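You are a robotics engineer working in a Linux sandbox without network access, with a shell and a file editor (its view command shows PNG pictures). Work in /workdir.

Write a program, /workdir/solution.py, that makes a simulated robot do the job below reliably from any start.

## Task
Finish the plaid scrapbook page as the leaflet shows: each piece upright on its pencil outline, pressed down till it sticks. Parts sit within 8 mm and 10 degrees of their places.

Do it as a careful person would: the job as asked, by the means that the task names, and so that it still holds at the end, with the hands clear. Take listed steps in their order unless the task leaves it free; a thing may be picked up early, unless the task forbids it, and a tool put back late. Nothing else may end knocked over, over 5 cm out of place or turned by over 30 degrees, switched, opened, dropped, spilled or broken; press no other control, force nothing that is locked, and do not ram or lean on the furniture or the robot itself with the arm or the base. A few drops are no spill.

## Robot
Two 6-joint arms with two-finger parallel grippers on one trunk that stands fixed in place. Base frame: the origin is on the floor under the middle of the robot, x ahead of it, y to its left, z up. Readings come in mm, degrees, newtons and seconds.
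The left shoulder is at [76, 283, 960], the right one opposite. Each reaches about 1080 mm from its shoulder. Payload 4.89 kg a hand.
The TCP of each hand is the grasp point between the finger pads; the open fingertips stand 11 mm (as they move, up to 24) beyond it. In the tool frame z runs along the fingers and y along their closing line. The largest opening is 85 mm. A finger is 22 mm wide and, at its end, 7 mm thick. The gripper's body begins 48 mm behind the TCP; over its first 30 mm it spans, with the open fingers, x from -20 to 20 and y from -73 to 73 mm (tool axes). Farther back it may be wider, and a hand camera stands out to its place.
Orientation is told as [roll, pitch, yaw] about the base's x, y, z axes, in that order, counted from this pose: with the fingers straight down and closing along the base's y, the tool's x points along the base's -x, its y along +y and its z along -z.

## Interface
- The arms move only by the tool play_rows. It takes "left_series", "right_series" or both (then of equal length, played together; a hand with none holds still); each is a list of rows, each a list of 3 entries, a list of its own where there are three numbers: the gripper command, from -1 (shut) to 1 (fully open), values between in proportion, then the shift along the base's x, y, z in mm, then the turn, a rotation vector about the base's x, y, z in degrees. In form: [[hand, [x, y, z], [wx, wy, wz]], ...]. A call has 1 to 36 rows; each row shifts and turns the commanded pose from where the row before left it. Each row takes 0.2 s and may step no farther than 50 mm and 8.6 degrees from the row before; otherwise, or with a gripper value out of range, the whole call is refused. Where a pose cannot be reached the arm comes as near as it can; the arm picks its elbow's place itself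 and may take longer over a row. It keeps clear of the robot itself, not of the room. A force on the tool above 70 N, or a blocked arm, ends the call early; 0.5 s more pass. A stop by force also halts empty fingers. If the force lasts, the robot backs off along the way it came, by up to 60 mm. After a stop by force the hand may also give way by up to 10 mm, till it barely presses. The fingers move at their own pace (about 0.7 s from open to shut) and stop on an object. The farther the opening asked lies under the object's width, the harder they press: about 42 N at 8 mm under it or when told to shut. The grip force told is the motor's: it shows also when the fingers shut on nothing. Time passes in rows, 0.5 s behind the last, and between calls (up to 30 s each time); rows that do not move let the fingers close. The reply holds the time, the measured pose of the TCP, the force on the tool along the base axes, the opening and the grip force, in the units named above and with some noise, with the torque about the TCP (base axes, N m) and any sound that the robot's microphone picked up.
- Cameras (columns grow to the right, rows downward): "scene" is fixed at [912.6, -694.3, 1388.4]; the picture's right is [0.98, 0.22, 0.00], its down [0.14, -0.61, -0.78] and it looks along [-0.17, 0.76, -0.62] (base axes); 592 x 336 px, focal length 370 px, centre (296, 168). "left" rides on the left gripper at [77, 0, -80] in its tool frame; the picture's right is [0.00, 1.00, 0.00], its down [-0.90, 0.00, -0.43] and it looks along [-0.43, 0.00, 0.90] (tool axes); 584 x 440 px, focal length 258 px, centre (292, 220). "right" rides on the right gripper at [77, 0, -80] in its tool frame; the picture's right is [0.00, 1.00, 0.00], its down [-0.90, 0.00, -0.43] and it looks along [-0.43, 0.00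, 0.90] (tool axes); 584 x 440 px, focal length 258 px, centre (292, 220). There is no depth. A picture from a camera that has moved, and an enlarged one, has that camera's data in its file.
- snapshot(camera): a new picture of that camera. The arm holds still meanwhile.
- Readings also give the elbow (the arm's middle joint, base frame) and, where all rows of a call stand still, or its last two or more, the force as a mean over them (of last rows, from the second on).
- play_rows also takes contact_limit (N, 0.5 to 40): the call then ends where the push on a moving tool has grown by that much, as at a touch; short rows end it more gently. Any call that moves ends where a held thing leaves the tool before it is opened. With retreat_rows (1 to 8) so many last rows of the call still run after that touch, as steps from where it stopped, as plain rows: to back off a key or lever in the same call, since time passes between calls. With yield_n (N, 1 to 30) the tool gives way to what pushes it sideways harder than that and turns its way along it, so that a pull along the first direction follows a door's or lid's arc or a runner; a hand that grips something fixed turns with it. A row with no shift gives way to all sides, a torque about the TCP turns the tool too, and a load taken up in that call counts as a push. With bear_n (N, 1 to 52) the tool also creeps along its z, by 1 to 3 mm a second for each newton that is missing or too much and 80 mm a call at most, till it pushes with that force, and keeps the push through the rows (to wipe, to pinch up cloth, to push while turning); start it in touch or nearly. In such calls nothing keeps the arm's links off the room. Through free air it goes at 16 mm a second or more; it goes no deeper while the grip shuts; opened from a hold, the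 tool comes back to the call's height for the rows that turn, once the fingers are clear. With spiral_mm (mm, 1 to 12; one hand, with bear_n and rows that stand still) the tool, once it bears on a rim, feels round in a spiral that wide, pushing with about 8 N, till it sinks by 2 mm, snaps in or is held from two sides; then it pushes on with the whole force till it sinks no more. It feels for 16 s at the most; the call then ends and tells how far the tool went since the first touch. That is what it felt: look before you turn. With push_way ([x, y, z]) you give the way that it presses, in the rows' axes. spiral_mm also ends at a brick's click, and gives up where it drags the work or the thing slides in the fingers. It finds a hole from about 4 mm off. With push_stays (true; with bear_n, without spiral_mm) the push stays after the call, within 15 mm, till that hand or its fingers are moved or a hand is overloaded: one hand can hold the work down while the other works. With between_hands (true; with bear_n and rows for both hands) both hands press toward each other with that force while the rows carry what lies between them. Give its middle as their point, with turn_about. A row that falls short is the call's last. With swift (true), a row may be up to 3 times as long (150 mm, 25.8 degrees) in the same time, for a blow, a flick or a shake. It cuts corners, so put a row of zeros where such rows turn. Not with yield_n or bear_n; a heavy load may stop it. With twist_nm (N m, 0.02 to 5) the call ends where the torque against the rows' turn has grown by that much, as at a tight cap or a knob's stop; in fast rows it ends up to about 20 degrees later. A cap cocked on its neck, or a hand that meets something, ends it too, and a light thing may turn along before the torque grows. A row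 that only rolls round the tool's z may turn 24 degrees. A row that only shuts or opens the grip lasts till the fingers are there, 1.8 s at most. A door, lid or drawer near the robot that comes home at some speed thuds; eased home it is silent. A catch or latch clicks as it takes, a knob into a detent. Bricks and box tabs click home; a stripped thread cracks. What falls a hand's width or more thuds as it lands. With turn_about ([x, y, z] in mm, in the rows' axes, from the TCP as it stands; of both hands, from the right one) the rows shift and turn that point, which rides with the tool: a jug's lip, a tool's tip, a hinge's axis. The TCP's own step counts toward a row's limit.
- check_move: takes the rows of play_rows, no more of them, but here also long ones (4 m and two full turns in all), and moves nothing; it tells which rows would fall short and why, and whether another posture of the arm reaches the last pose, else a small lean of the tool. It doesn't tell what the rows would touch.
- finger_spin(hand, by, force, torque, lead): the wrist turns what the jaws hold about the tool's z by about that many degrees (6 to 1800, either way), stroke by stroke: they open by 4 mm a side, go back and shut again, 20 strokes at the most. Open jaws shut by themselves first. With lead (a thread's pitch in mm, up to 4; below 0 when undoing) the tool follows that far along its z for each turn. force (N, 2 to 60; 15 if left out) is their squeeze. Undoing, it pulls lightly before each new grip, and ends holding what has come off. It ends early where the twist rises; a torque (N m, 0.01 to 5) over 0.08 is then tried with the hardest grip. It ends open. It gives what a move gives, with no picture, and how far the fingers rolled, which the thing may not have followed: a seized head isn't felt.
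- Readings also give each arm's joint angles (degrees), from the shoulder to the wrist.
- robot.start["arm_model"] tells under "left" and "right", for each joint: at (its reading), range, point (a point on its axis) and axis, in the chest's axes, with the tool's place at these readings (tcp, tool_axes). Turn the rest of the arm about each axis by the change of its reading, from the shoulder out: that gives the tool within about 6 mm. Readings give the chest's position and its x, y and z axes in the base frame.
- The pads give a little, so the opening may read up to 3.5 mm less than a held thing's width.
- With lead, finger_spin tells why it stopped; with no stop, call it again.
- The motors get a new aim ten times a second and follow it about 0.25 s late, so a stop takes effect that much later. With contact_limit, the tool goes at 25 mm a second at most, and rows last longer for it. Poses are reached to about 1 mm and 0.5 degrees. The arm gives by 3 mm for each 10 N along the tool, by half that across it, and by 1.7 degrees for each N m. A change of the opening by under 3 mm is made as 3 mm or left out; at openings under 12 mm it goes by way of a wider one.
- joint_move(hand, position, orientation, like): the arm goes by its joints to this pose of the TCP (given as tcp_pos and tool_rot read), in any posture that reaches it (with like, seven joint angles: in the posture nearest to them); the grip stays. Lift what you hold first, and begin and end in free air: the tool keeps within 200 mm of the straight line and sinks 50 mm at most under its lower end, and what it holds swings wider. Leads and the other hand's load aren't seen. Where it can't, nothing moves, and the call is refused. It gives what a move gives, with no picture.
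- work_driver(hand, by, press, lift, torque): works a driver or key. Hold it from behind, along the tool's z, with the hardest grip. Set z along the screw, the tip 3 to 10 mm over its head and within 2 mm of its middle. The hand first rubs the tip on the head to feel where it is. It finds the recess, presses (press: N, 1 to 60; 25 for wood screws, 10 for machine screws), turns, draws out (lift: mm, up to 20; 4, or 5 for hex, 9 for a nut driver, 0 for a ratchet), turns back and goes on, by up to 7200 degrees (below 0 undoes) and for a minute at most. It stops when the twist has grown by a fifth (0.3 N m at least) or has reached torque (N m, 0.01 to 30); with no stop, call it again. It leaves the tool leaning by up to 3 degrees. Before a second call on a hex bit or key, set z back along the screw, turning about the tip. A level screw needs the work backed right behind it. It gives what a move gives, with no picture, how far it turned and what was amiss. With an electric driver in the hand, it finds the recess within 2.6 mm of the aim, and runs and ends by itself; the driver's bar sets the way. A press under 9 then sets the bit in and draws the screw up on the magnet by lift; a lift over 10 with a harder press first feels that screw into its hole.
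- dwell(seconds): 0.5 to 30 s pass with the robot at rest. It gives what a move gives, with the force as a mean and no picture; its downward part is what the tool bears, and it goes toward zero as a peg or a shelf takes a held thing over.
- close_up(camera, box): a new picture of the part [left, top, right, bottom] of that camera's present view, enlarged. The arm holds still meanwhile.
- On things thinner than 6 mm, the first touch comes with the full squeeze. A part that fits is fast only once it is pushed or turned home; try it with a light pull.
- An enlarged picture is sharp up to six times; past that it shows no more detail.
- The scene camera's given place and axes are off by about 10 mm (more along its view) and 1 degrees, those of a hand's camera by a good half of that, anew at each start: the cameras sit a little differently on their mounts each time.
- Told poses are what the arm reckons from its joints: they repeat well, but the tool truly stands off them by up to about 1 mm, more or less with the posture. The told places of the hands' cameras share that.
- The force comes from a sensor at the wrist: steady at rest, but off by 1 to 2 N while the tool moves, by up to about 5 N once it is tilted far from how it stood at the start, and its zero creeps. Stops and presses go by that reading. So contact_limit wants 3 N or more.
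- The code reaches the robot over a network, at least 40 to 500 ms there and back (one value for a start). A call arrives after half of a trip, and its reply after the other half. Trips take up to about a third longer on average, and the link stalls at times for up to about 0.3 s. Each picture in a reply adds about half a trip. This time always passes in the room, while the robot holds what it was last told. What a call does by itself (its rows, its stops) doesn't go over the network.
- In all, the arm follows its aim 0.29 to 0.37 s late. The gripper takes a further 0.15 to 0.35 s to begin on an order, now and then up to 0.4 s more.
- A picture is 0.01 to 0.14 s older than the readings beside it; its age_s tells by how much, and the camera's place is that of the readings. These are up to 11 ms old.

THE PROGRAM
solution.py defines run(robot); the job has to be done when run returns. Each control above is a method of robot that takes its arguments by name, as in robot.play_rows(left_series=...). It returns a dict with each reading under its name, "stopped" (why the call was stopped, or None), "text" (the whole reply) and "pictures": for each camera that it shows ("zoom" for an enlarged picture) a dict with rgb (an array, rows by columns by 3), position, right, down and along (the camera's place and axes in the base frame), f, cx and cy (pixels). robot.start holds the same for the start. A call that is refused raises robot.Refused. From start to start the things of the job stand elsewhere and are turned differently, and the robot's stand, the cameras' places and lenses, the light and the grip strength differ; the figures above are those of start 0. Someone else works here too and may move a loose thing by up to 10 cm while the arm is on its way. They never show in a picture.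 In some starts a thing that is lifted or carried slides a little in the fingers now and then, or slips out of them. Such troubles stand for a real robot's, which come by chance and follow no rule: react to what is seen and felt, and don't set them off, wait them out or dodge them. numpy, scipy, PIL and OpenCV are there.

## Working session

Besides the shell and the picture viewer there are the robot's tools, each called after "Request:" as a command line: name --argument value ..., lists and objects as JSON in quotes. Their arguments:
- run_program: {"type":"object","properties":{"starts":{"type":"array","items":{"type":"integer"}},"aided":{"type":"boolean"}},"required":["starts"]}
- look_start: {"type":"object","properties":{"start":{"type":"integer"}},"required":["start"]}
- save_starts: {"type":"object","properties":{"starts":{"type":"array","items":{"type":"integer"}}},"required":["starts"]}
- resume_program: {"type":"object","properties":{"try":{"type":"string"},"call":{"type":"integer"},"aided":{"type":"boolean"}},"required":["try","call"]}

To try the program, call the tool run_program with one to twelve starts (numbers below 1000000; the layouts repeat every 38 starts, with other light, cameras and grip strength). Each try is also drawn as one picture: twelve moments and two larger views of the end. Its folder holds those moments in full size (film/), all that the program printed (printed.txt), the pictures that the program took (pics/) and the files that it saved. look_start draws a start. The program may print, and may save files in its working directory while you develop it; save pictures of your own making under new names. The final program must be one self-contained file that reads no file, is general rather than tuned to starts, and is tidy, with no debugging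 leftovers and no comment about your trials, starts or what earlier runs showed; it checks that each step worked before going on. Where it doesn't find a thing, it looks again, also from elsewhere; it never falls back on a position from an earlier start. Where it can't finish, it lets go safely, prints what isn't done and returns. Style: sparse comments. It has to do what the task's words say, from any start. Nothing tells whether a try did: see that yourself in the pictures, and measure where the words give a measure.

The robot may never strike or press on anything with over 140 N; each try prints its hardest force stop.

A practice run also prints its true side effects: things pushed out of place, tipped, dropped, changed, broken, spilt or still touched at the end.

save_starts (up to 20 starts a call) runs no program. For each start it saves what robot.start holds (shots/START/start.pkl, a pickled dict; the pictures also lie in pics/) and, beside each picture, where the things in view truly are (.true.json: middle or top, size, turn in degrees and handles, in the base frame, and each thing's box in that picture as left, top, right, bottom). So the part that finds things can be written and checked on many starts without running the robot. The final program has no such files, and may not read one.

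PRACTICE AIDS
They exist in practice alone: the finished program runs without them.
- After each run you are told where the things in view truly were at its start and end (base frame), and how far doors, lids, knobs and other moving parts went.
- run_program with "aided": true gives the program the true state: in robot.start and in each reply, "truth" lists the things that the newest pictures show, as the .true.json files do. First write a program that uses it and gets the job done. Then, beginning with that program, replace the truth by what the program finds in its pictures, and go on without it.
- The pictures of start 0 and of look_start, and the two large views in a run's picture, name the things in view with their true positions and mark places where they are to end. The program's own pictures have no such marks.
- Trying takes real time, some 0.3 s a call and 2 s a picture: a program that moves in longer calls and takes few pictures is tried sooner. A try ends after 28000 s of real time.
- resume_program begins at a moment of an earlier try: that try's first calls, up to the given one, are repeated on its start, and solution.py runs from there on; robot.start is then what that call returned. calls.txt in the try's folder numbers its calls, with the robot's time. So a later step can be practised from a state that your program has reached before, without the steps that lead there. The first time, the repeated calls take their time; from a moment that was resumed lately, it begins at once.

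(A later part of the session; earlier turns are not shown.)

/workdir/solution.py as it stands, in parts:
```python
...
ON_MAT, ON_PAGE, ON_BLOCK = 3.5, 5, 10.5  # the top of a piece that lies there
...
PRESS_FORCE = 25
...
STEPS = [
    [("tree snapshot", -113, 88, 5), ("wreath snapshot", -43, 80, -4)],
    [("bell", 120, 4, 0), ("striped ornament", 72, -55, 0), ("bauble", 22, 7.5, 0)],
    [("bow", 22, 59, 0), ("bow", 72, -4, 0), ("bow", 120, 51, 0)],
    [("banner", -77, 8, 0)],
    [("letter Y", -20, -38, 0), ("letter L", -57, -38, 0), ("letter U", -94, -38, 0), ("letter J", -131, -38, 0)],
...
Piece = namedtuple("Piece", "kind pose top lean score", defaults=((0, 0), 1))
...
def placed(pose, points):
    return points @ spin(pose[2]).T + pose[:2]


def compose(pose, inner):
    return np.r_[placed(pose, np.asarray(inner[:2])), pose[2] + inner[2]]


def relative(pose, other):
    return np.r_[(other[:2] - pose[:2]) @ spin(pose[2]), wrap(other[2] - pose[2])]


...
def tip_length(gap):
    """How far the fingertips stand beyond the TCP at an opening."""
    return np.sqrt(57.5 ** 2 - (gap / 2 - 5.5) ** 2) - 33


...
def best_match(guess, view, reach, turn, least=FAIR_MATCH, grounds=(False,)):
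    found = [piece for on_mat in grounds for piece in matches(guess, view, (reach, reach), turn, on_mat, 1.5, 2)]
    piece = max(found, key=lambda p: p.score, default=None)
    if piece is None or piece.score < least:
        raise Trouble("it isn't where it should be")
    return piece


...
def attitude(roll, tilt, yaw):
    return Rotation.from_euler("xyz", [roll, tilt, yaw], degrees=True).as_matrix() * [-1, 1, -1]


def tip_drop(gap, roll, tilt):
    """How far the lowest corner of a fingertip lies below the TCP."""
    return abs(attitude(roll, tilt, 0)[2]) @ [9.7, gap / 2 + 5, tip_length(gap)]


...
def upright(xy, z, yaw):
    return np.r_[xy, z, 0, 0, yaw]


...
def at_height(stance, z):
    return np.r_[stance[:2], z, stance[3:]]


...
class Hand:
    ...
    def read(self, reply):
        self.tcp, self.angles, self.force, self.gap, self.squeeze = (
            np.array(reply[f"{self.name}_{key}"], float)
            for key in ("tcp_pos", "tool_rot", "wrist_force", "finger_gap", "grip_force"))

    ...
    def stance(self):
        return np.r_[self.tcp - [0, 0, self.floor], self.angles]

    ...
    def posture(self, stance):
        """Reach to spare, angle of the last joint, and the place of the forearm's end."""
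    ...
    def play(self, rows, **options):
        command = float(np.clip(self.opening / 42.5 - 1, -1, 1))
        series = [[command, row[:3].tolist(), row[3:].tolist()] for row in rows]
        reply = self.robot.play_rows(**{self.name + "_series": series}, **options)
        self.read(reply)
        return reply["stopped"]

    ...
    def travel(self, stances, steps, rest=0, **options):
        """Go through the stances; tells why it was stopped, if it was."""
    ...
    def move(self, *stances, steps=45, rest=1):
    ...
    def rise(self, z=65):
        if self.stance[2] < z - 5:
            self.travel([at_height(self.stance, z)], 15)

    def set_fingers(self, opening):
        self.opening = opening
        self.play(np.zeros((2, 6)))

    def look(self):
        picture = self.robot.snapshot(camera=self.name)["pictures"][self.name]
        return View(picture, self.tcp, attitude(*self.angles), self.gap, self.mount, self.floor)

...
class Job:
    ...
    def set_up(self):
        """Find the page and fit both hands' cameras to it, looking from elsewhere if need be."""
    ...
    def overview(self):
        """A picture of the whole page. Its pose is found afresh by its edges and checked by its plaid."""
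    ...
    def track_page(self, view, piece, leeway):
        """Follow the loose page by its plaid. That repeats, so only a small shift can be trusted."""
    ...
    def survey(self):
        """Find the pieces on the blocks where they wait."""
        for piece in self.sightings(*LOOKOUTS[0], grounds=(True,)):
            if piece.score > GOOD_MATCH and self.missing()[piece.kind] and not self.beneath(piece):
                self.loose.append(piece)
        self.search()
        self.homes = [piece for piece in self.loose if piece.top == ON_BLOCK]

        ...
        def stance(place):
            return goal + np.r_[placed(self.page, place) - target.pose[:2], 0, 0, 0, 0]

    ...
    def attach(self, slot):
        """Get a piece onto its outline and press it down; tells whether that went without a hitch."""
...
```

Request:
resume_program --try "060_start507" --call 154 --aided true

```text
start 507: the program ran to its end; ended at 759 s after 282 calls; force stops 0; side effects: none; picture: runs/066_start507/film.png
truly, at the start (base frame, mm): chipboard bauble middle [566.0, 219.0, 755.0], turned -45.0 degrees; striped ornament middle [492.0, 145.0, 755.0], turned -45.0 degrees; chipboard bell middle [417.0, 71.0, 755.0], turned -45.0 degrees; chipboard bow middle [611.0, 166.0, 755.0], turned -45.0 degrees; chipboard bow middle [541.0, 95.0, 755.0], turned -45.0 degrees; chipboard bow middle [470.0, 25.0, 755.0], turned -45.0 degrees; matted snapshot middle [474.0, 269.0, 755.0], turned -45.0 degrees; matted snapshot middle [371.0, 166.0, 755.0], turned -45.0 degrees; title banner middle [972.0, -180.0, 755.0], turned -45.0 degrees; letter j tile middle [933.0, -269.0, 755.0], turned -45.0 degrees; letter u tile middle [841.0, -177.0, 755.0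], turned -45.0 degrees; letter l tile middle [979.0, -315.0, 755.0], turned -45.0 degrees; letter y tile middle [887.0, -223.0, 755.0], turned -45.0 degrees; date tag middle [788.0, -272.0, 755.0], turned -45.0 degrees; snowflake disc middle [856.0, -339.0, 755.0], turned -45.0 degrees; snowflake disc middle [904.0, -387.0, 755.0], turned -45.0 degrees
truly, at the end (base frame, mm): chipboard bauble middle [698.0, -52.0, 750.0], turned -46.0 degrees; striped ornament middle [688.0, -131.0, 751.0], turned -46.0 degrees; chipboard bell middle [764.0, -125.0, 751.0], turned -46.0 degrees; chipboard bow middle [735.0, -16.0, 750.0], turned -46.0 degrees; chipboard bow middle [723.0, -91.0, 750.0], turned -45.0 degrees; chipboard bow middle [471.0, 24.0, 755.0], turned -45.0 degrees; matted snapshot middle [663.0, 101.0, 750.0], turned -41.0 degrees; matted snapshot middle [705.0, 45.0, 750.0], turned -50.0 degrees; title banner middle [973.0, -181.0, 755.0], turned -45.0 degrees; letter j tile middle [934.0, -269.0, 755.0], turned -45.0 degrees; letter u tile middle [842.0, -177.0, 755.0], turned -45.0 degrees; letter l tile middle [980.0, -315.0, 755.0], turned -45.0 degrees; letter y tile middle [888.0, -223.0, 755.0], turned -45.0 degrees; date tag middle [789.0, -273.0, 755.0], turned -45.0 degrees; snowflake disc middle [856.0, -340.0, 755.0], turned -45.0 degrees; snowflake disc middle [904.0, -388.0, 755.0], turned -45.0 degrees
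first [733.0, -98.0, 750.0] 0
LIFTED 9 [-0.4 -0.3] [-2.1  2.7 24.4] [730.0, -97.0, 772.0] 0
LIFTED 10 [ 1.2 -1.1] [-1.9  2.2 23.1] [730.0, -96.0, 772.0] 0
lifted 2 end [723.0, -91.0, 750.0]
```

```bash
cd /workdir; cat runs/066*/out.txt
```

```text
0 [-0.6  1.5] [-0.8  1.4 24.4] 5.0 [733.0, -98.0, 750.0] -45.0 0
1 [-1.2  1.3] [-1.6  2.8 24.3] 5.1 [732.0, -97.0, 750.0] -44.0 0
2 [ 0.4 -0.3] [-1.7  2.2 25. ] 5.1 [732.0, -98.0, 751.0] -44.0 0
3 [ 1.1 -0.8] [-0.9 -0.2 24. ] 5.1 [732.0, -98.0, 751.0] -44.0 0
4 [ 0.1 -0.9] [-1.6  1.7 24.7] 5.0 [732.0, -98.0, 751.0] -44.0 0
5 [1.4 0. ] [-0.5  2.2 23.8] 5.0 [732.0, -98.0, 751.0] -44.0 0
6 [0.3 0.6] [-0.1  1.4 24.4] 4.8 [732.0, -98.0, 750.0] -44.0 0
7 [-0.2 -0.1] [-1.   2.1 24.4] 4.8 [732.0, -98.0, 750.0] -44.0 0
8 [-0.4 -1.1] [-2.   2.5 23.8] 5.0 [732.0, -98.0, 750.0] -44.0 0
9 [-0.4 -0.3] [-2.1  2.7 24.4] 4.9 [730.0, -97.0, 772.0] -45.0 0
10 [ 1.2 -1.1] [-1.9  2.2 23.1] 5.0 [730.0, -96.0, 772.0] -44.0 0
11 [0.6 1.4] [-1.2  1.8 24.9] 5.0 [729.0, -94.0, 750.0] -45.0 0
12 [1.4 0.4] [-1.2  1.9 25.2] 4.8 [729.0, -94.0, 750.0] -45.0 0
13 [ 0.2 -0.6] [-0.9  1.9 24.5] 4.9 [729.0, -94.0, 750.0] -45.0 0
14 [-0.4  0.9] [-0.9  2.4 24.2] 4.9 [729.0, -94.0, 751.0] -45.0 0
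15 [ 0.3 -1.3] [-1.2 -0.3 24.6] 4.9 [727.0, -92.0, 751.0] -45.0 0
16 [0.  0.6] [-1.1  1.8 24.6] 4.9 [727.0, -92.0, 751.0] -45.0 0
17 [0.7 0.9] [ 0.5  0.1 23.1] 4.9 [727.0, -92.0, 750.0] -45.0 0
18 [-0.9 -0.1] [-0.6  2.4 24.6] 4.8 [727.0, -92.0, 750.0] -45.0 0
19 [ 0.9 -1.9] [-0.8 -0.1 24.6] 4.8 [727.0, -92.0, 750.0] -45.0 0
20 [ 1.3 -0.3] [-1.4  1.8 25.3] 5.1 [727.0, -92.0, 751.0] -45.0 0
21 [ 0.1 -0.9] [-2.2  1.9 24.9] 5.0 [727.0, -93.0, 751.0] -45.0 0
22 [1.6 0.1] [-1.3  2.4 24.2] 5.1 [728.0, -93.0, 751.0] -45.0 0
23 [0.4 0.5] [-1.6  0.3 23.7] 4.9 [728.0, -93.0, 751.0] -45.0 0
24 [-0.9  0.9] [-1.   0.  24.8] 4.8 [728.0, -93.0, 751.0] -45.0 0
25 [0.6 1.2] [-1.1  0.4 23.5] 4.9 [727.0, -92.0, 750.0] -45.0 0
26 [-0.9  0.7] [-1.7  2.2 25.2] 4.9 [728.0, -93.0, 751.0] -45.0 0
27 [-0.4 -1.7] [-1.5  1.7 24.4] 5.0 [728.0, -93.0, 751.0] -45.0 0
28 [1.4 0.8] [-1.4  2.4 24.5] 5.1 [728.0, -93.0, 751.0] -45.0 0
29 [ 1.  -0.4] [-1.3  2.3 24.3] 5.1 [728.0, -93.0, 751.0] -45.0 0
30 [-0.2 -1.6] [-2.   2.7 24.5] 5.2 [728.0, -93.0, 751.0] -45.0 0
31 [0.  0.3] [-1.4  2.2 24.2] 5.2 [727.0, -93.0, 750.0] -45.0 0
32 [ 1.4 -1. ] [-1.2  2.3 24.3] 4.9 [728.0, -93.0, 751.0] -45.0 0
33 [-0.9  0.4] [-1.4  2.1 25.1] 5.0 [727.0, -93.0, 750.0] -45.0 0
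34 [2.  0.6] [-0.4  0.7 25. ] 4.8 [727.0, -93.0, 751.0] -45.0 0
35 [-1.  -0.5] [-0.6  2.8 25.2] 4.7 [727.0, -93.0, 751.0] -45.0 0
36 [ 1.2 -0.7] [-1.2  2.3 23.9] 5.0 [728.0, -93.0, 751.0] -45.0 0
37 [ 0.3 -1.4] [-1.3  2.2 22.9] 5.0 [728.0, -93.0, 751.0] -45.0 0
38 [0.3 1.5] [-0.6  0.1 23.8] 4.9 [728.0, -93.0, 751.0] -45.0 0
39 [1.  0.8] [-1.8  2.4 24.7] 5.0 [728.0, -93.0, 751.0] -45.0 0
40 [ 0.8 -1.8] [-1.3  1.8 24.8] 5.0 [727.0, -93.0, 750.0] -45.0 0
41 [ 1.8 -1.4] [-0.7  2.4 24.9] 4.7 [727.0, -93.0, 751.0] -44.0 0
42 [ 1.1 -1.5] [-0.4  0.3 24.5] 4.9 [727.0, -93.0, 751.0] -44.0 0
43 [ 0.7 -0.9] [-1.2  0.  24.2] 5.0 [728.0, -93.0, 751.0] -44.0 0
44 [-0.1 -0.8] [-1.2  2.3 24.8] 5.0 [728.0, -93.0, 751.0] -44.0 0
45 [ 0.7 -1.3] [-1.8  3.2 24.4] 4.9 [728.0, -94.0, 751.0] -45.0 0
46 [ 0.4 -1.7] [-1.4  2.6 23.4] 5.1 [728.0, -94.0, 751.0] -44.0 0
47 [-0.7 -0.4] [-1.3  2.3 24.6] 5.1 [728.0, -94.0, 751.0] -44.0 0
48 [-0.3  0.7] [-0.6  2.4 24. ] 5.1 [728.0, -94.0, 750.0] -44.0 0
49 [0.1 0.6] [-1.4  1.9 24.1] 5.1 [728.0, -94.0, 751.0] -44.0 0
50 [ 0.5 -0.5] [-0.5  0.4 23.5] 5.1 [726.0, -92.0, 751.0] -44.0 0
51 [ 1.8 -0.2] [ 1.9 -0.4 23.7] 4.9 [727.0, -92.0, 751.0] -45.0 0
52 [ 1.1 -0.9] [-0.9  0.2 23.8] 5.1 [727.0, -92.0, 751.0] -44.0 0
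53 [-0.2 -1.3] [-1.2  1.7 24.7] 4.9 [725.0, -91.0, 751.0] -45.0 0
54 [ 1.1 -1.2] [-0.7  1.6 25.4] 4.9 [725.0, -91.0, 751.0] -45.0 0
55 [-0.7 -1.3] [ 0.1  1.9 25.2] 5.1 [725.0, -92.0, 751.0] -45.0 0
56 [-0.3  0.8] [-0.7  0.2 24.5] 4.8 [725.0, -92.0, 751.0] -45.0 0
57 [-0.1 -1. ] [-1.7  1.5 25.1] 5.1 [725.0, -92.0, 751.0] -45.0 0
58 [-0.3 -0.5] [-1.   2.4 25.1] 4.9 [725.0, -92.0, 751.0] -45.0 0
59 [0.  0.5] [-1.   2.3 24.9] 5.0 [723.0, -91.0, 751.0] -45.0 0
60 [0.  1.6] [-1.2  1.  24.2] 5.2 [723.0, -91.0, 751.0] -45.0 0
61 [ 0.5 -0.6] [-0.5  1.8 25.1] 4.9 [723.0, -91.0, 751.0] -45.0 0
62 [-0.1 -0.4] [-0.8  2.  25.2] 5.0 [723.0, -91.0, 751.0] -45.0 0
63 [-0.9 -1. ] [-1.3 -0.1 23.4] 5.0 [724.0, -91.0, 751.0] -45.0 0
64 [-0.5 -1. ] [-1.3  2.6 24.5] 4.9 [724.0, -91.0, 751.0] -45.0 0
65 [-0.9 -0.5] [-0.2  1.3 23.6] 5.0 [724.0, -91.0, 751.0] -45.0 0
66 [1.5 0.4] [ 0.   2.1 23. ] 4.8 [723.0, -91.0, 750.0] -45.0 0
67 [1.3 0.4] [-1.3  2.1 24.9] 4.9 [723.0, -91.0, 750.0] -45.0 0
68 [0.4 0.8] [-0.8  2.9 23.6] 5.0 [723.0, -91.0, 750.0] -45.0 0
69 [0.6 0. ] [-0.7  2.2 23.8] 5.0 [723.0, -91.0, 750.0] -45.0 0
```

```bash
cd /workdir; cat > dev/e22.py <<'EOF'


def run(robot):
    np.set_printoptions(suppress=True, precision=1, linewidth=200)
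    job = Job(robot)
    job.set_up()
    job.survey()
    slots = STEPS[2][:2]
    for slot in slots:
        job.attach(slot)
    hand = job.hand
    rng = np.random.default_rng(int(robot.start["pictures"]["scene"]["rgb"].sum()) % 100000)
    out = open("out.txt", "w")
    count = Counter()
    where = {slot: np.array(slot[1:], float) for slot in slots}
    yaw = job.page[2] + 90

    def see(slot):
        view = hand.look()
        guess = Piece("bow", compose(job.page, where[slot]), ON_PAGE)
        try:
            piece = best_match(guess, view, 10, 20)
        except Trouble:
            return None
        old = job.page.copy()
        if not job.track_page(view, piece, 8):
            job.overview()
            return see2(slot)
        where[slot] = relative(job.page, piece.pose)
        return where[slot].copy(), relative(old, job.page), piece.score

    def see2(slot):
        hand.opening = 0
        hand.move(upright(compose(job.page, where[slot])[:2], 90, yaw), rest=2)
        return see(slot)

    def press(slot, style):
        above = upright(compose(job.page, where[slot])[:2] + rng.uniform(-.7, .7, 2), hand.stance[2], yaw)
        hand.move(above, at_height(above, tip_length(0) + ON_PAGE + 2), steps=(30, 12))
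        hand.play(np.zeros((6, 6)), bear_n=PRESS_FORCE, yield_n=1)
        force = hand.force
        axis = attitude(*hand.angles)[:, 0]
        rows = [np.r_[0, 0, 2, 2.5 * axis]] * 2 if style == "roll" else []
        hand.play(rows + [np.r_[0, 0, 12., 0, 0, 0]] * 3 + [np.r_[0, 0, 18., 0, 0, 0]] * 2 + [np.zeros(6)], turn_about=[0, 0, -24])
        return force

    hand.set_fingers(0)
    try:
        for i in range(84):
            slot, style, side = slots[i // 2 % 2], ("flat", "roll")[i % 2], (1, -1, -1, 1, -1, 1, 1, -1)[i % 8]
            for k in range(6):
                force = press(slot, style)
                a = see(slot)
                count[style, "again" if k else "first"] += 1
                if a:
                    break
                count[style, "lifted again" if k else "lifted"] += 1
                print(i, style, "LIFTED", force, file=out, flush=True)
            if i % 3 == 2:
                print(i, style, force, "page", a[1], round(a[2], 2), file=out, flush=True)
                continue
            pose = compose(job.page, where[slot])
            start, end = (upright(placed(pose, np.array([side * d, 3])), tip_length(0) + 2, yaw) for d in (31, 22))
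            hand.travel([at_height(start, 60), at_height(start, 36), start, start, end, end, start, at_height(start, 50), upright(pose[:2], 90, yaw)], [40, 15, 5, 5, 3, 3, 9, 15, 40], rest=1)
            b = see(slot)
            slid = np.hypot(*(b[0] - a[0])[:2]) if b else 99
            count[style, "nudged"] += 1
            count[style, "slid"] += int(slid > 1.2)
            print(i, style, force, "page", a[1], round(a[2], 2), "nudge: page", b and b[1], "slid", round(slid, 1), file=out, flush=True)
    finally:
        print(sorted(count.items()))
EOF
cat dev/sol_v8.py dev/e22.py > solution.py
```

```text
(no output)
```

Request:
run_program --starts '[507,500,502,503,505,506,508,509]' --aided true

```text
start 507: the program ran to its end; ended at 1139 s after 526 calls; force stops 0; side effects: none; picture: runs/067_start507/film.png
truly, at the start (base frame, mm): chipboard bauble middle [566.0, 219.0, 755.0], turned -45.0 degrees; striped ornament middle [492.0, 145.0, 755.0], turned -45.0 degrees; chipboard bell middle [417.0, 71.0, 755.0], turned -45.0 degrees; chipboard bow middle [611.0, 166.0, 755.0], turned -45.0 degrees; chipboard bow middle [541.0, 95.0, 755.0], turned -45.0 degrees; chipboard bow middle [470.0, 25.0, 755.0], turned -45.0 degrees; matted snapshot middle [474.0, 269.0, 755.0], turned -45.0 degrees; matted snapshot middle [371.0, 166.0, 755.0], turned -45.0 degrees; title banner middle [972.0, -180.0, 755.0], turned -45.0 degrees; letter j tile middle [933.0, -269.0, 755.0], turned -45.0 degrees; letter u tile middle [841.0, -177.0, 755.0], turned -45.0 degrees; letter l tile middle [979.0, -315.0, 755.0], turned -45.0 degrees; letter y tile middle [887.0, -223.0, 755.0], turned -45.0 degrees; date tag middle [788.0, -272.0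, 755.0], turned -45.0 degrees; snowflake disc middle [856.0, -339.0, 755.0], turned -45.0 degrees; snowflake disc middle [904.0, -387.0, 755.0], turned -45.0 degrees
truly, at the end (base frame, mm): chipboard bauble middle [567.0, 218.0, 755.0], turned -45.0 degrees; striped ornament middle [492.0, 144.0, 755.0], turned -45.0 degrees; chipboard bell middle [418.0, 70.0, 755.0], turned -45.0 degrees; chipboard bow middle [714.0, -94.0, 751.0], turned -48.0 degrees; chipboard bow middle [542.0, 95.0, 755.0], turned -45.0 degrees; chipboard bow middle [720.0, -11.0, 750.0], turned -44.0 degrees; matted snapshot middle [475.0, 268.0, 755.0], turned -45.0 degrees; matted snapshot middle [372.0, 166.0, 755.0], turned -45.0 degrees; title banner middle [973.0, -181.0, 755.0], turned -45.0 degrees; letter j tile middle [934.0, -269.0, 755.0], turned -45.0 degrees; letter u tile middle [842.0, -177.0, 755.0], turned -45.0 degrees; letter l tile middle [980.0, -315.0, 755.0], turned -45.0 degrees; letter y tile middle [888.0, -223.0, 755.0], turned -45.0 degrees; date tag middle [789.0, -273.0, 755.0], turned -45.0 degrees; snowflake disc middle [856.0, -340.0, 755.0], turned -45.0 degrees; snowflake disc middle [904.0, -388.0, 755.0], turned -45.0 degrees
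[(('flat', 'first'), 42), (('flat', 'nudged'), 28), (('flat', 'slid'), 4), (('roll', 'first'), 42), (('roll', 'nudged'), 28), (('roll', 'slid'), 0)]

start 500: the program ran to its end; ended at 1281 s after 526 calls; force stops 0; side effects: none; picture: runs/067_start500/film.png
truly, at the start (base frame, mm): chipboard bauble middle [601.0, 254.0, 755.0], turned -45.0 degrees; striped ornament middle [527.0, 180.0, 755.0], turned -45.0 degrees; chipboard bell middle [453.0, 106.0, 755.0], turned -45.0 degrees; chipboard bow middle [647.0, 201.0, 755.0], turned -45.0 degrees; chipboard bow middle [576.0, 131.0, 755.0], turned -45.0 degrees; chipboard bow middle [505.0, 60.0, 755.0], turned -45.0 degrees; matted snapshot middle [509.0, 304.0, 755.0], turned -45.0 degrees; matted snapshot middle [407.0, 202.0, 755.0], turned -45.0 degrees; title banner middle [1008.0, -145.0, 755.0], turned -45.0 degrees; letter j tile middle [969.0, -233.0, 755.0], turned -45.0 degrees; letter u tile middle [877.0, -141.0, 755.0], turned -45.0 degrees; letter l tile middle [1015.0, -279.0, 755.0], turned -45.0 degrees; letter y tile middle [923.0, -187.0, 755.0], turned -45.0 degrees; date tag middle [824.0, -237.0, 755.0], turned -45.0 degrees; snowflake disc middle [891.0, -304.0, 755.0], turned -45.0 degrees; snowflake disc middle [939.0, -352.0, 755.0], turned -45.0 degrees
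truly, at the end (base frame, mm): chipboard bauble middle [602.0, 254.0, 755.0], turned -45.0 degrees; striped ornament middle [528.0, 180.0, 755.0], turned -45.0 degrees; chipboard bell middle [454.0, 106.0, 755.0], turned -45.0 degrees; chipboard bow middle [771.0, -74.0, 751.0], turned -47.0 degrees; chipboard bow middle [577.0, 130.0, 755.0], turned -45.0 degrees; chipboard bow middle [782.0, 6.0, 751.0], turned -47.0 degrees; title banner middle [1009.0, -145.0, 755.0], turned -45.0 degrees; letter j tile middle [970.0, -234.0, 755.0], turned -45.0 degrees; letter u tile middle [878.0, -142.0, 755.0], turned -45.0 degrees; letter l tile middle [1016.0, -280.0, 755.0], turned -45.0 degrees; letter y tile middle [924.0, -188.0, 755.0], turned -45.0 degrees; date tag middle [825.0, -237.0, 755.0], turned -45.0 degrees; snowflake disc middle [892.0, -304.0, 755.0], turned -45.0 degrees; snowflake disc middle [940.0, -353.0, 755.0], turned -45.0 degrees; plaid layout middle [724.0, -18.0, 747.0], turned -47.0 degrees; project board middle [719.0, -11.0, 746.0], turned -45.0 degrees
[(('flat', 'first'), 42), (('flat', 'nudged'), 28), (('flat', 'slid'), 0), (('roll', 'first'), 42), (('roll', 'nudged'), 28), (('roll', 'slid'), 0)]

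start 502: the program ran to its end; ended at 1111 s after 529 calls; force stops 0; side effects: none; picture: runs/067_start502/film.png
truly, at the start (base frame, mm): chipboard bauble middle [601.0, 325.0, 755.0], turned -45.0 degrees; striped ornament middle [527.0, 251.0, 755.0], turned -45.0 degrees; chipboard bell middle [453.0, 177.0, 755.0], turned -45.0 degrees; chipboard bow middle [647.0, 272.0, 755.0], turned -45.0 degrees; chipboard bow middle [576.0, 201.0, 755.0], turned -45.0 degrees; chipboard bow middle [505.0, 131.0, 755.0], turned -45.0 degrees; matted snapshot middle [509.0, 375.0, 755.0], turned -45.0 degrees; matted snapshot middle [407.0, 272.0, 755.0], turned -45.0 degrees; title banner middle [1008.0, -74.0, 755.0], turned -45.0 degrees; letter j tile middle [969.0, -163.0, 755.0], turned -45.0 degrees; letter u tile middle [877.0, -71.0, 755.0], turned -45.0 degrees; letter l tile middle [1015.0, -209.0, 755.0], turned -45.0 degrees; letter y tile middle [923.0, -117.0, 755.0], turned -45.0 degrees; date tag middle [824.0, -166.0, 755.0], turned -45.0 degrees; snowflake disc middle [891.0, -233.0, 755.0], turned -45.0 degrees; snowflake disc middle [939.0, -281.0, 755.0], turned -45.0 degrees
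truly, at the end (base frame, mm): chipboard bell middle [453.0, 177.0, 755.0], turned -45.0 degrees; chipboard bow middle [742.0, 96.0, 751.0], turned -44.0 degrees; chipboard bow middle [732.0, 15.0, 751.0], turned -46.0 degrees; chipboard bow middle [506.0, 130.0, 755.0], turned -45.0 degrees; matted snapshot middle [407.0, 272.0, 755.0], turned -45.0 degrees; title banner middle [1008.0, -74.0, 755.0], turned -45.0 degrees; letter j tile middle [969.0, -163.0, 755.0], turned -45.0 degrees; letter u tile middle [878.0, -71.0, 755.0], turned -45.0 degrees; letter l tile middle [1015.0, -209.0, 755.0], turned -45.0 degrees; letter y tile middle [924.0, -117.0, 755.0], turned -45.0 degrees; date tag middle [825.0, -166.0, 755.0], turned -45.0 degrees; snowflake disc middle [892.0, -234.0, 755.0], turned -45.0 degrees; snowflake disc middle [940.0, -282.0, 755.0], turned -45.0 degrees; project board middle [718.0, 60.0, 746.0], turned -45.0 degrees; plaid layout middle [684.0, 70.0, 747.0], turned -45.0 degrees; leaflet middle [971.0, 303.0, 873.0], turned -43.0 degrees
[(('flat', 'first'), 42), (('flat', 'nudged'), 28), (('flat', 'slid'), 0), (('roll', 'again'), 1), (('roll', 'first'), 42), (('roll', 'lifted'), 1), (('roll', 'nudged'), 28), (('roll', 'slid'), 0)]

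start 503: the program ran to its end; ended at 1013 s after 525 calls; force stops 0; side effects: none; picture: runs/067_start503/film.png
truly, at the start (base frame, mm): chipboard bauble middle [566.0, 290.0, 755.0], turned -45.0 degrees; striped ornament middle [492.0, 216.0, 755.0], turned -45.0 degrees; chipboard bell middle [417.0, 141.0, 755.0], turned -45.0 degrees; chipboard bow middle [611.0, 237.0, 755.0], turned -45.0 degrees; chipboard bow middle [541.0, 166.0, 755.0], turned -45.0 degrees; chipboard bow middle [470.0, 95.0, 755.0], turned -45.0 degrees; matted snapshot middle [474.0, 339.0, 755.0], turned -45.0 degrees; matted snapshot middle [371.0, 237.0, 755.0], turned -45.0 degrees; title banner middle [972.0, -110.0, 755.0], turned -45.0 degrees; letter j tile middle [933.0, -198.0, 755.0], turned -45.0 degrees; letter u tile middle [841.0, -106.0, 755.0], turned -45.0 degrees; letter l tile middle [979.0, -244.0, 755.0], turned -45.0 degrees; letter y tile middle [887.0, -152.0, 755.0], turned -45.0 degrees; date tag middle [788.0, -202.0, 755.0], turned -45.0 degrees; snowflake disc middle [856.0, -269.0, 755.0], turned -45.0 degrees; snowflake disc middle [904.0, -317.0, 755.0], turned -45.0 degrees
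truly, at the end (base frame, mm): chipboard bell middle [418.0, 141.0, 755.0], turned -45.0 degrees; chipboard bow middle [706.0, 71.0, 750.0], turned -42.0 degrees; chipboard bow middle [693.0, -3.0, 750.0], turned -40.0 degrees; chipboard bow middle [471.0, 95.0, 755.0], turned -45.0 degrees; matted snapshot middle [474.0, 339.0, 755.0], turned -45.0 degrees; matted snapshot middle [372.0, 237.0, 755.0], turned -45.0 degrees; title banner middle [973.0, -110.0, 755.0], turned -45.0 degrees; letter j tile middle [934.0, -198.0, 755.0], turned -45.0 degrees; letter u tile middle [842.0, -106.0, 755.0], turned -45.0 degrees; letter l tile middle [980.0, -244.0, 755.0], turned -45.0 degrees; letter y tile middle [888.0, -152.0, 755.0], turned -45.0 degrees; date tag middle [789.0, -202.0, 755.0], turned -45.0 degrees; snowflake disc middle [856.0, -269.0, 755.0], turned -45.0 degrees; snowflake disc middle [904.0, -317.0, 755.0], turned -45.0 degrees; project board middle [683.0, 25.0, 746.0], turned -45.0 degrees; plaid layout middle [653.0, 41.0, 747.0], turned -45.0 degrees
[(('flat', 'first'), 42), (('flat', 'nudged'), 28), (('flat', 'slid'), 5), (('roll', 'first'), 42), (('roll', 'nudged'), 28), (('roll', 'slid'), 0)]

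start 505: the program ran to its end; ended at 1151 s after 527 calls; force stops 0; side effects: none; picture: runs/067_start505/film.png
truly, at the start (base frame, mm): chipboard bauble middle [566.0, 219.0, 755.0], turned -45.0 degrees; striped ornament middle [492.0, 145.0, 755.0], turned -45.0 degrees; chipboard bell middle [417.0, 71.0, 755.0], turned -45.0 degrees; chipboard bow middle [611.0, 166.0, 755.0], turned -45.0 degrees; chipboard bow middle [541.0, 95.0, 755.0], turned -45.0 degrees; chipboard bow middle [470.0, 25.0, 755.0], turned -45.0 degrees; matted snapshot middle [474.0, 269.0, 755.0], turned -45.0 degrees; matted snapshot middle [371.0, 166.0, 755.0], turned -45.0 degrees; title banner middle [972.0, -180.0, 755.0], turned -45.0 degrees; letter j tile middle [933.0, -269.0, 755.0], turned -45.0 degrees; letter u tile middle [841.0, -177.0, 755.0], turned -45.0 degrees; letter l tile middle [979.0, -315.0, 755.0], turned -45.0 degrees; letter y tile middle [887.0, -223.0, 755.0], turned -45.0 degrees; date tag middle [788.0, -272.0, 755.0], turned -45.0 degrees; snowflake disc middle [856.0, -339.0, 755.0], turned -45.0 degrees; snowflake disc middle [904.0, -388.0, 755.0], turned -45.0 degrees
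truly, at the end (base frame, mm): chipboard bauble middle [567.0, 219.0, 755.0], turned -45.0 degrees; striped ornament middle [492.0, 144.0, 755.0], turned -45.0 degrees; chipboard bell middle [418.0, 70.0, 755.0], turned -45.0 degrees; chipboard bow middle [722.0, -99.0, 751.0], turned -44.0 degrees; chipboard bow middle [542.0, 95.0, 755.0], turned -45.0 degrees; chipboard bow middle [736.0, -22.0, 751.0], turned -46.0 degrees; title banner middle [973.0, -181.0, 755.0], turned -45.0 degrees; letter j tile middle [934.0, -269.0, 755.0], turned -45.0 degrees; letter u tile middle [842.0, -177.0, 755.0], turned -45.0 degrees; letter l tile middle [980.0, -315.0, 755.0], turned -45.0 degrees; letter y tile middle [888.0, -223.0, 755.0], turned -45.0 degrees; date tag middle [789.0, -273.0, 755.0], turned -45.0 degrees; snowflake disc middle [856.0, -340.0, 755.0], turned -45.0 degrees; snowflake disc middle [905.0, -388.0, 755.0], turned -45.0 degrees; plaid layout middle [678.0, -47.0, 747.0], turned -45.0 degrees; project board middle [683.0, -46.0, 746.0], turned -45.0 degrees
[(('flat', 'first'), 42), (('flat', 'nudged'), 28), (('flat', 'slid'), 1), (('roll', 'first'), 42), (('roll', 'nudged'), 28), (('roll', 'slid'), 0)]

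start 506: the program ran to its end; ended at 1135 s after 525 calls; force stops 0; side effects: none; picture: runs/067_start506/film.png
truly, at the start (base frame, mm): chipboard bauble middle [566.0, 290.0, 755.0], turned -45.0 degrees; striped ornament middle [492.0, 216.0, 755.0], turned -45.0 degrees; chipboard bell middle [417.0, 141.0, 755.0], turned -45.0 degrees; chipboard bow middle [611.0, 237.0, 755.0], turned -45.0 degrees; chipboard bow middle [541.0, 166.0, 755.0], turned -45.0 degrees; chipboard bow middle [470.0, 95.0, 755.0], turned -45.0 degrees; matted snapshot middle [474.0, 339.0, 755.0], turned -45.0 degrees; matted snapshot middle [371.0, 237.0, 755.0], turned -45.0 degrees; title banner middle [972.0, -110.0, 755.0], turned -45.0 degrees; letter j tile middle [933.0, -198.0, 755.0], turned -45.0 degrees; letter u tile middle [841.0, -106.0, 755.0], turned -45.0 degrees; letter l tile middle [979.0, -244.0, 755.0], turned -45.0 degrees; letter y tile middle [887.0, -152.0, 755.0], turned -45.0 degrees; date tag middle [788.0, -202.0, 755.0], turned -45.0 degrees; snowflake disc middle [856.0, -269.0, 755.0], turned -45.0 degrees; snowflake disc middle [904.0, -317.0, 755.0], turned -45.0 degrees
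truly, at the end (base frame, mm): striped ornament middle [492.0, 215.0, 755.0], turned -45.0 degrees; chipboard bell middle [418.0, 141.0, 755.0], turned -45.0 degrees; chipboard bow middle [704.0, 68.0, 751.0], turned -44.0 degrees; chipboard bow middle [696.0, -13.0, 750.0], turned -46.0 degrees; chipboard bow middle [471.0, 95.0, 755.0], turned -45.0 degrees; matted snapshot middle [372.0, 237.0, 755.0], turned -45.0 degrees; title banner middle [973.0, -110.0, 755.0], turned -45.0 degrees; letter j tile middle [934.0, -198.0, 755.0], turned -45.0 degrees; letter u tile middle [842.0, -106.0, 755.0], turned -45.0 degrees; letter l tile middle [980.0, -244.0, 755.0], turned -45.0 degrees; letter y tile middle [888.0, -152.0, 755.0], turned -45.0 degrees; date tag middle [789.0, -202.0, 755.0], turned -45.0 degrees; snowflake disc middle [856.0, -269.0, 755.0], turned -45.0 degrees; snowflake disc middle [904.0, -317.0, 755.0], turned -45.0 degrees; project board middle [683.0, 24.0, 746.0], turned -45.0 degrees; plaid layout middle [649.0, 41.0, 747.0], turned -46.0 degrees
[(('flat', 'first'), 42), (('flat', 'nudged'), 28), (('flat', 'slid'), 2), (('roll', 'first'), 42), (('roll', 'nudged'), 28), (('roll', 'slid'), 0)]

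start 508: the program ran to its end; ended at 1087 s after 526 calls; force stops 0; side effects: none; picture: runs/067_start508/film.png
truly, at the start (base frame, mm): chipboard bauble middle [566.0, 219.0, 755.0], turned -45.0 degrees; striped ornament middle [492.0, 145.0, 755.0], turned -45.0 degrees; chipboard bell middle [417.0, 71.0, 755.0], turned -45.0 degrees; chipboard bow middle [611.0, 166.0, 755.0], turned -45.0 degrees; chipboard bow middle [541.0, 95.0, 755.0], turned -45.0 degrees; chipboard bow middle [470.0, 25.0, 755.0], turned -45.0 degrees; matted snapshot middle [474.0, 269.0, 755.0], turned -45.0 degrees; matted snapshot middle [371.0, 166.0, 755.0], turned -45.0 degrees; title banner middle [972.0, -180.0, 755.0], turned -45.0 degrees; letter j tile middle [933.0, -269.0, 755.0], turned -45.0 degrees; letter u tile middle [841.0, -177.0, 755.0], turned -45.0 degrees; letter l tile middle [979.0, -315.0, 755.0], turned -45.0 degrees; letter y tile middle [887.0, -223.0, 755.0], turned -45.0 degrees; date tag middle [788.0, -272.0, 755.0], turned -45.0 degrees; snowflake disc middle [856.0, -339.0, 755.0], turned -45.0 degrees; snowflake disc middle [904.0, -388.0, 755.0], turned -45.0 degrees
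truly, at the end (base frame, mm): chipboard bauble middle [567.0, 219.0, 755.0], turned -45.0 degrees; striped ornament middle [492.0, 144.0, 755.0], turned -45.0 degrees; chipboard bell middle [418.0, 70.0, 755.0], turned -45.0 degrees; chipboard bow middle [706.0, -84.0, 750.0], turned -43.0 degrees; chipboard bow middle [542.0, 95.0, 755.0], turned -45.0 degrees; chipboard bow middle [717.0, -6.0, 751.0], turned -44.0 degrees; matted snapshot middle [372.0, 166.0, 755.0], turned -45.0 degrees; title banner middle [973.0, -181.0, 755.0], turned -45.0 degrees; letter j tile middle [934.0, -269.0, 755.0], turned -45.0 degrees; letter u tile middle [842.0, -177.0, 755.0], turned -45.0 degrees; letter l tile middle [980.0, -315.0, 755.0], turned -45.0 degrees; letter y tile middle [888.0, -223.0, 755.0], turned -45.0 degrees; date tag middle [789.0, -273.0, 755.0], turned -45.0 degrees; snowflake disc middle [856.0, -340.0, 755.0], turned -45.0 degrees; snowflake disc middle [904.0, -388.0, 755.0], turned -45.0 degrees; project board middle [683.0, -46.0, 746.0], turned -45.0 degrees
[(('flat', 'first'), 42), (('flat', 'nudged'), 28), (('flat', 'slid'), 2), (('roll', 'first'), 42), (('roll', 'nudged'), 28), (('roll', 'slid'), 0)]

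start 509: the program ran to its end; ended at 1115 s after 527 calls; force stops 0; side effects: none; picture: runs/067_start509/film.png
truly, at the start (base frame, mm): chipboard bauble middle [566.0, 219.0, 755.0], turned -45.0 degrees; striped ornament middle [492.0, 145.0, 755.0], turned -45.0 degrees; chipboard bell middle [417.0, 71.0, 755.0], turned -45.0 degrees; chipboard bow middle [611.0, 166.0, 755.0], turned -45.0 degrees; chipboard bow middle [541.0, 95.0, 755.0], turned -45.0 degrees; chipboard bow middle [470.0, 25.0, 755.0], turned -45.0 degrees; matted snapshot middle [474.0, 269.0, 755.0], turned -45.0 degrees; matted snapshot middle [371.0, 166.0, 755.0], turned -45.0 degrees; title banner middle [972.0, -180.0, 755.0], turned -45.0 degrees; letter j tile middle [933.0, -269.0, 755.0], turned -45.0 degrees; letter u tile middle [841.0, -177.0, 755.0], turned -45.0 degrees; letter l tile middle [979.0, -315.0, 755.0], turned -45.0 degrees; letter y tile middle [887.0, -223.0, 755.0], turned -45.0 degrees; date tag middle [788.0, -272.0, 755.0], turned -45.0 degrees; snowflake disc middle [856.0, -339.0, 755.0], turned -45.0 degrees; snowflake disc middle [904.0, -388.0, 755.0], turned -45.0 degrees
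truly, at the end (base frame, mm): chipboard bauble middle [567.0, 219.0, 755.0], turned -45.0 degrees; striped ornament middle [492.0, 144.0, 755.0], turned -45.0 degrees; chipboard bell middle [418.0, 70.0, 755.0], turned -45.0 degrees; chipboard bow middle [696.0, -82.0, 750.0], turned -43.0 degrees; chipboard bow middle [542.0, 95.0, 755.0], turned -45.0 degrees; chipboard bow middle [708.0, -4.0, 751.0], turned -43.0 degrees; matted snapshot middle [372.0, 166.0, 755.0], turned -45.0 degrees; title banner middle [973.0, -181.0, 755.0], turned -45.0 degrees; letter j tile middle [934.0, -269.0, 755.0], turned -45.0 degrees; letter u tile middle [842.0, -177.0, 755.0], turned -45.0 degrees; letter l tile middle [980.0, -315.0, 755.0], turned -45.0 degrees; letter y tile middle [888.0, -223.0, 755.0], turned -45.0 degrees; date tag middle [789.0, -273.0, 755.0], turned -45.0 degrees; snowflake disc middle [856.0, -340.0, 755.0], turned -45.0 degrees; snowflake disc middle [904.0, -388.0, 755.0], turned -45.0 degrees; project board middle [683.0, -46.0, 746.0], turned -45.0 degrees
[(('flat', 'first'), 42), (('flat', 'nudged'), 28), (('flat', 'slid'), 5), (('roll', 'first'), 42), (('roll', 'nudged'), 28), (('roll', 'slid'), 0)]
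```

```bash
cd /workdir; for d in runs/067*; do echo $d; awk '/slid/ && $NF>0.7 || /LIFTED/' $d/out.txt; done; grep -B1 -A2 LIFTED runs/067_start502/out.txt; head -30 runs/067_start503/out.txt
```

```text
runs/067_start500
runs/067_start502
57 roll LIFTED [-1.2 -0.8 23.6]
72 flat [ 0.2  0.  24. ] page [-0.  -0.2 -0.1] 0.94 nudge: page [-1.2  0.3  0.3] slid 0.8
runs/067_start503
4 flat [-1.5  2.1 25.4] page [ 0.   0.5 -0. ] 0.95 nudge: page [ 0.1 -0.2  0. ] slid 2.0
30 flat [-0.2  0.  25.1] page [0.2 0.4 0.1] 0.96 nudge: page [-0.2  0.1 -0. ] slid 2.6
51 roll [-2.9 -0.4 23.4] page [-0.6 -0.  -0. ] 0.96 nudge: page [-2.4  0.1  0. ] slid 1.1
54 flat [-0.3 -0.3 23.3] page [-0.3  0.1 -0. ] 0.96 nudge: page [-1.6 -0.  -0. ] slid 1.7
69 roll [-0.6 -0.7 23.7] page [-0.5 -0.3  0. ] 0.95 nudge: page [-1.4  0.2  0.2] slid 1.1
70 flat [-0.4 -0.5 25.3] page [ 0.4 -0.3 -0.1] 0.96 nudge: page [-0.4 -0.2 -0.1] slid 2.9
72 flat [-0.5 -0.7 23.9] page [ 0.1 -0.1 -0. ] 0.95 nudge: page [-0.2  0.  -0. ] slid 2.1
78 flat [-0.3 -1.1 24.9] page [ 0.1 -0.  -0. ] 0.95 nudge: page [-2.3  0.3 -0. ] slid 1.1
runs/067_start505
30 flat [-1.1  0.1 23.7] page [-0.1  0.1  0. ] 0.96 nudge: page [ 0.  -0.1 -0. ] slid 2.3
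runs/067_start506
16 flat [-0.8  0.4 23.9] page [0.3 0.  0. ] 0.94 nudge: page [-0.2 -0.1  0. ] slid 2.4
78 flat [-1.6 -0.9 24.3] page [-2.6 -0.7 -0.2] 0.94 nudge: page [-1.1  0.1  0.1] slid 1.4
runs/067_start507
18 flat [-1.8  2.1 25. ] page [ 0.2  0.3 -0. ] 0.95 nudge: page [-0.2  0.  -0. ] slid 2.9
40 flat [-1.3  2.2 23.3] page [-0.1  0.1  0.1] 0.95 nudge: page [-0.  -0.1 -0. ] slid 2.4
46 flat [-1.   1.6 24.4] page [ 0.3  0.2 -0. ] 0.95 nudge: page [-0.2 -0.2 -0. ] slid 2.5
64 flat [-1.2  2.5 24. ] page [-0.1  0.5  0.1] 0.96 nudge: page [ 0.2 -0.3 -0. ] slid 1.7
runs/067_start508
54 flat [-0.6  0.3 24.1] page [ 0.  -0.4  0. ] 0.96 nudge: page [0.2 0.2 0. ] slid 1.7
66 flat [-0.7 -0.2 23.9] page [ 0.2 -0.3  0. ] 0.96 nudge: page [ 0.   0.3 -0. ] slid 2.6
runs/067_start509
0 flat [-1.3  0.1 23.9] page [-1.8 -0.7 -0.2] 0.95 nudge: page [ 0.3  0.3 -0. ] slid 2.9
10 flat [-1.1  0.2 24.2] page [0.2 0.1 0. ] 0.96 nudge: page [-0.3 -0.1 -0. ] slid 2.3
18 flat [-2.   1.3 24. ] page [ 0.7  0.2 -0. ] 0.96 nudge: page [-0.4  0.  -0. ] slid 2.3
22 flat [-1.6  0.8 24.2] page [ 0.3  0.1 -0. ] 0.96 nudge: page [ 0.1  0.  -0. ] slid 3.3
70 flat [-1.9  0.3 23.9] page [ 0.2  0.1 -0. ] 0.96 nudge: page [-0.2 -0.  -0. ] slid 2.6
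56 flat [-1.5 -0.9 23.4] page [ 0.1  0.1 -0. ] 0.95
57 roll LIFTED [-1.2 -0.8 23.6]
57 roll [ 0.4  0.2 23. ] page [-4.1 -1.5  0.4] 0.94 nudge: page [ 2.  -0.2 -0.3] slid 0.1
58 flat [ 0.8  0.5 24.8] page [0.  0.2 0. ] 0.95 nudge: page [ 2.7 -0.  -0. ] slid 0.1
0 flat [-1.8  2.  25. ] page [ 0.2  0.3 -0. ] 0.95 nudge: page [-2.7 -0.6  0.3] slid 0.1
1 roll [-1.4 -0.3 24.5] page [ 0.2 -0.2  0. ] 0.95 nudge: page [ 1.5  0.  -0.2] slid 0.1
2 flat [ 0.3 -0.1 23.4] page [ 0.  -0.1  0. ] 0.95
3 roll [-0.9  0.3 23.5] page [-0.6 -0.3  0. ] 0.95 nudge: page [-3.  -0.1 -0. ] slid 0.1
4 flat [-1.5  2.1 25.4] page [ 0.   0.5 -0. ] 0.95 nudge: page [ 0.1 -0.2  0. ] slid 2.0
5 roll [ 0.7 -0.5 23. ] page [-0.6  0.   0. ] 0.95
6 flat [-2.6  0.1 24.6] page [ 0.  -0.1  0. ] 0.95 nudge: page [-2.7  0.2 -0.1] slid 0.1
7 roll [-0.9  0.5 23.8] page [-0.2 -0.3  0. ] 0.95 nudge: page [ 1.3  0.  -0. ] slid 0.1
8 flat [ 0.2 -0.6 23.5] page [ 0.3 -0.1 -0. ] 0.95
9 roll [-1.3  1.2 24.5] page [ 0.1 -0.1  0. ] 0.95 nudge: page [ 1.2 -0.  -0.2] slid 0.1
10 flat [-0.3  0.  24.3] page [ 0.1 -0.2 -0. ] 0.95 nudge: page [ 1.8  0.3 -0. ] slid 0.1
11 roll [-1.8 -0.3 24.8] page [-1.9 -0.6 -0. ] 0.95
12 flat [ 0.5 -0.8 23. ] page [ 0.1 -0.1 -0.1] 0.95 nudge: page [ 0.9  0.5 -0.1] slid 0.1
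13 roll [-0.3 -1.2 22.7] page [ 0.1 -0.3 -0. ] 0.94 nudge: page [-2.9  0.3  0.6] slid 0.1
14 flat [-0.1  0.1 24.4] page [-0.1  0.2 -0. ] 0.95
15 roll [-0.6  0.1 24.3] page [-0.8 -0.2 -0. ] 0.95 nudge: page [ 1.8  0.3 -0.1] slid 0.1
16 flat [ 0.1 -0.7 23.1] page [ 0.2 -0.1  0. ] 0.95 nudge: page [-2.9 -0.3  0.3] slid 0.1
17 roll [-0.6 -0.6 23.3] page [-0.4 -0.1  0. ] 0.95
18 flat [-0.4  0.7 24.5] page [-0.1 -0.   0. ] 0.95 nudge: page [ 1.8  0.1 -0. ] slid 0.1
19 roll [-0.8 -0.2 24.5] page [-1.7 -0.7 -0.1] 0.95 nudge: page [-3.2  0.  -0. ] slid 0.1
20 flat [-0.1 -0.3 23.3] page [ 0.1 -0.   0. ] 0.95
21 roll [-0.2 -1.3 24.9] page [-0.9 -0.2  0. ] 0.95 nudge: page [-3.2 -0.4  0.4] slid 0.2
22 flat [-1.9 -0.7 25.6] page [ 0.2 -0.1  0. ] 0.95 nudge: page [-2.2 -0.   0. ] slid 0.1
23 roll [-2.4 -0.4 23.7] page [-0.7 -0.1  0. ] 0.95
24 flat [ 0.1 -1.5 23.3] page [-0.3  0.3 -0.1] 0.95 nudge: page [-1.9  0.2  0.4] slid 0.1
25 roll [-1.5  2.3 23.5] page [0.3 0.4 0. ] 0.95 nudge: page [ 1.1 -0.2 -0.2] slid 0.1
26 flat [-0.6  0.2 24.6] page [ 0.6 -0.1  0. ] 0.95
27 roll [-1.7 -0.5 24.6] page [-0.4 -0.   0. ] 0.95 nudge: page [-2.5  0.3  0. ] slid 0.1
28 flat [-1.  -0.3 23.8] page [-1.9 -0.9  0.4] 0.95 nudge: page [ 1.2 -0.2 -0.1] slid 0.1
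29 roll [-0.7  1.5 24.1] page [-2.  -1.1  0.2] 0.95
```

```bash
cd /workdir; python3 - <<'EOF'
s=open('dev/e22.py').read()
a=s.index("    def press(slot, style):"); b=s.index("    hand.set_fingers(0)")
s=s[:a]+'''    def up(*steps):
        return [np.r_[0, 0, float(d), 0, 0, 0] for d in steps]

    def press(slot, style):
        xy = compose(job.page, where[slot])[:2] + rng.uniform(-.7, .7, 2)
        roll = tilt = 0
        if style.startswith("corner"):
            roll, tilt = max(product((-9, 9), (-7, 7)), key=lambda a: hand.posture(np.r_[xy, 60, a, yaw])[0])
            tool = attitude(roll, tilt, yaw)
            corner = tool @ (np.array([9.7, 5, tip_length(0)]) * -np.sign(tool[2]))
            xy = xy - corner[:2]
        above = np.r_[xy, hand.stance[2], roll, tilt, yaw]
        hand.move(above, at_height(above, tip_drop(0, roll, tilt) + ON_PAGE + 2), steps=(30, 12))
        hand.play(np.zeros((6, 6)), bear_n=PRESS_FORCE, yield_n=1, **({"push_way": [0, 0, -1]} if roll else {}))
        force = np.r_[hand.force, hand.tips]
        axis = attitude(*hand.angles)[:, 0]
        if style == "roll12":
            rows = [np.r_[0, 0, 2, 4 * axis]] * 3 + up(12, 12, 12, 18, 18, 0)
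        elif style.endswith("slow"):
            rows = up(4, 3, 2, 2, 2, 2, 2, 2, 20, 20, 15, 0)
        else:
            rows = up(12, 12, 12, 18, 18, 0)
        hand.play(rows, turn_about=[0, 0, -24])
        return force

'''+s[b:]
s=s.replace('for i in range(84):','for i in range(96):')
s=s.replace('slots[i // 2 % 2], ("flat", "roll")[i % 2], (1, -1, -1, 1, -1, 1, 1, -1)[i % 8]','slots[i // 4 % 2], ("flatslow", "roll12", "corner", "cornerslow")[i % 4], (1, -1)[(i + i // 8) % 2]')
s=s.replace('if i % 3 == 2:','if False:')
s=s.replace('count[style, "slid"] += int(slid > 1.2)','count[style, "slid"] += int(slid > .7)')
s=s.replace('print(sorted(count.items()))','print({" ".join(k): v for k, v in sorted(count.items()) if k[1] != "first"})')
s=s.replace('    hand.set_fingers(0)\n','    hand.set_fingers(0)\n    hand.rise(90)\n')
open('dev/e23.py','w').write(s)
EOF
cat dev/sol_v8.py dev/e23.py > solution.py
```

```text
(no output)
```

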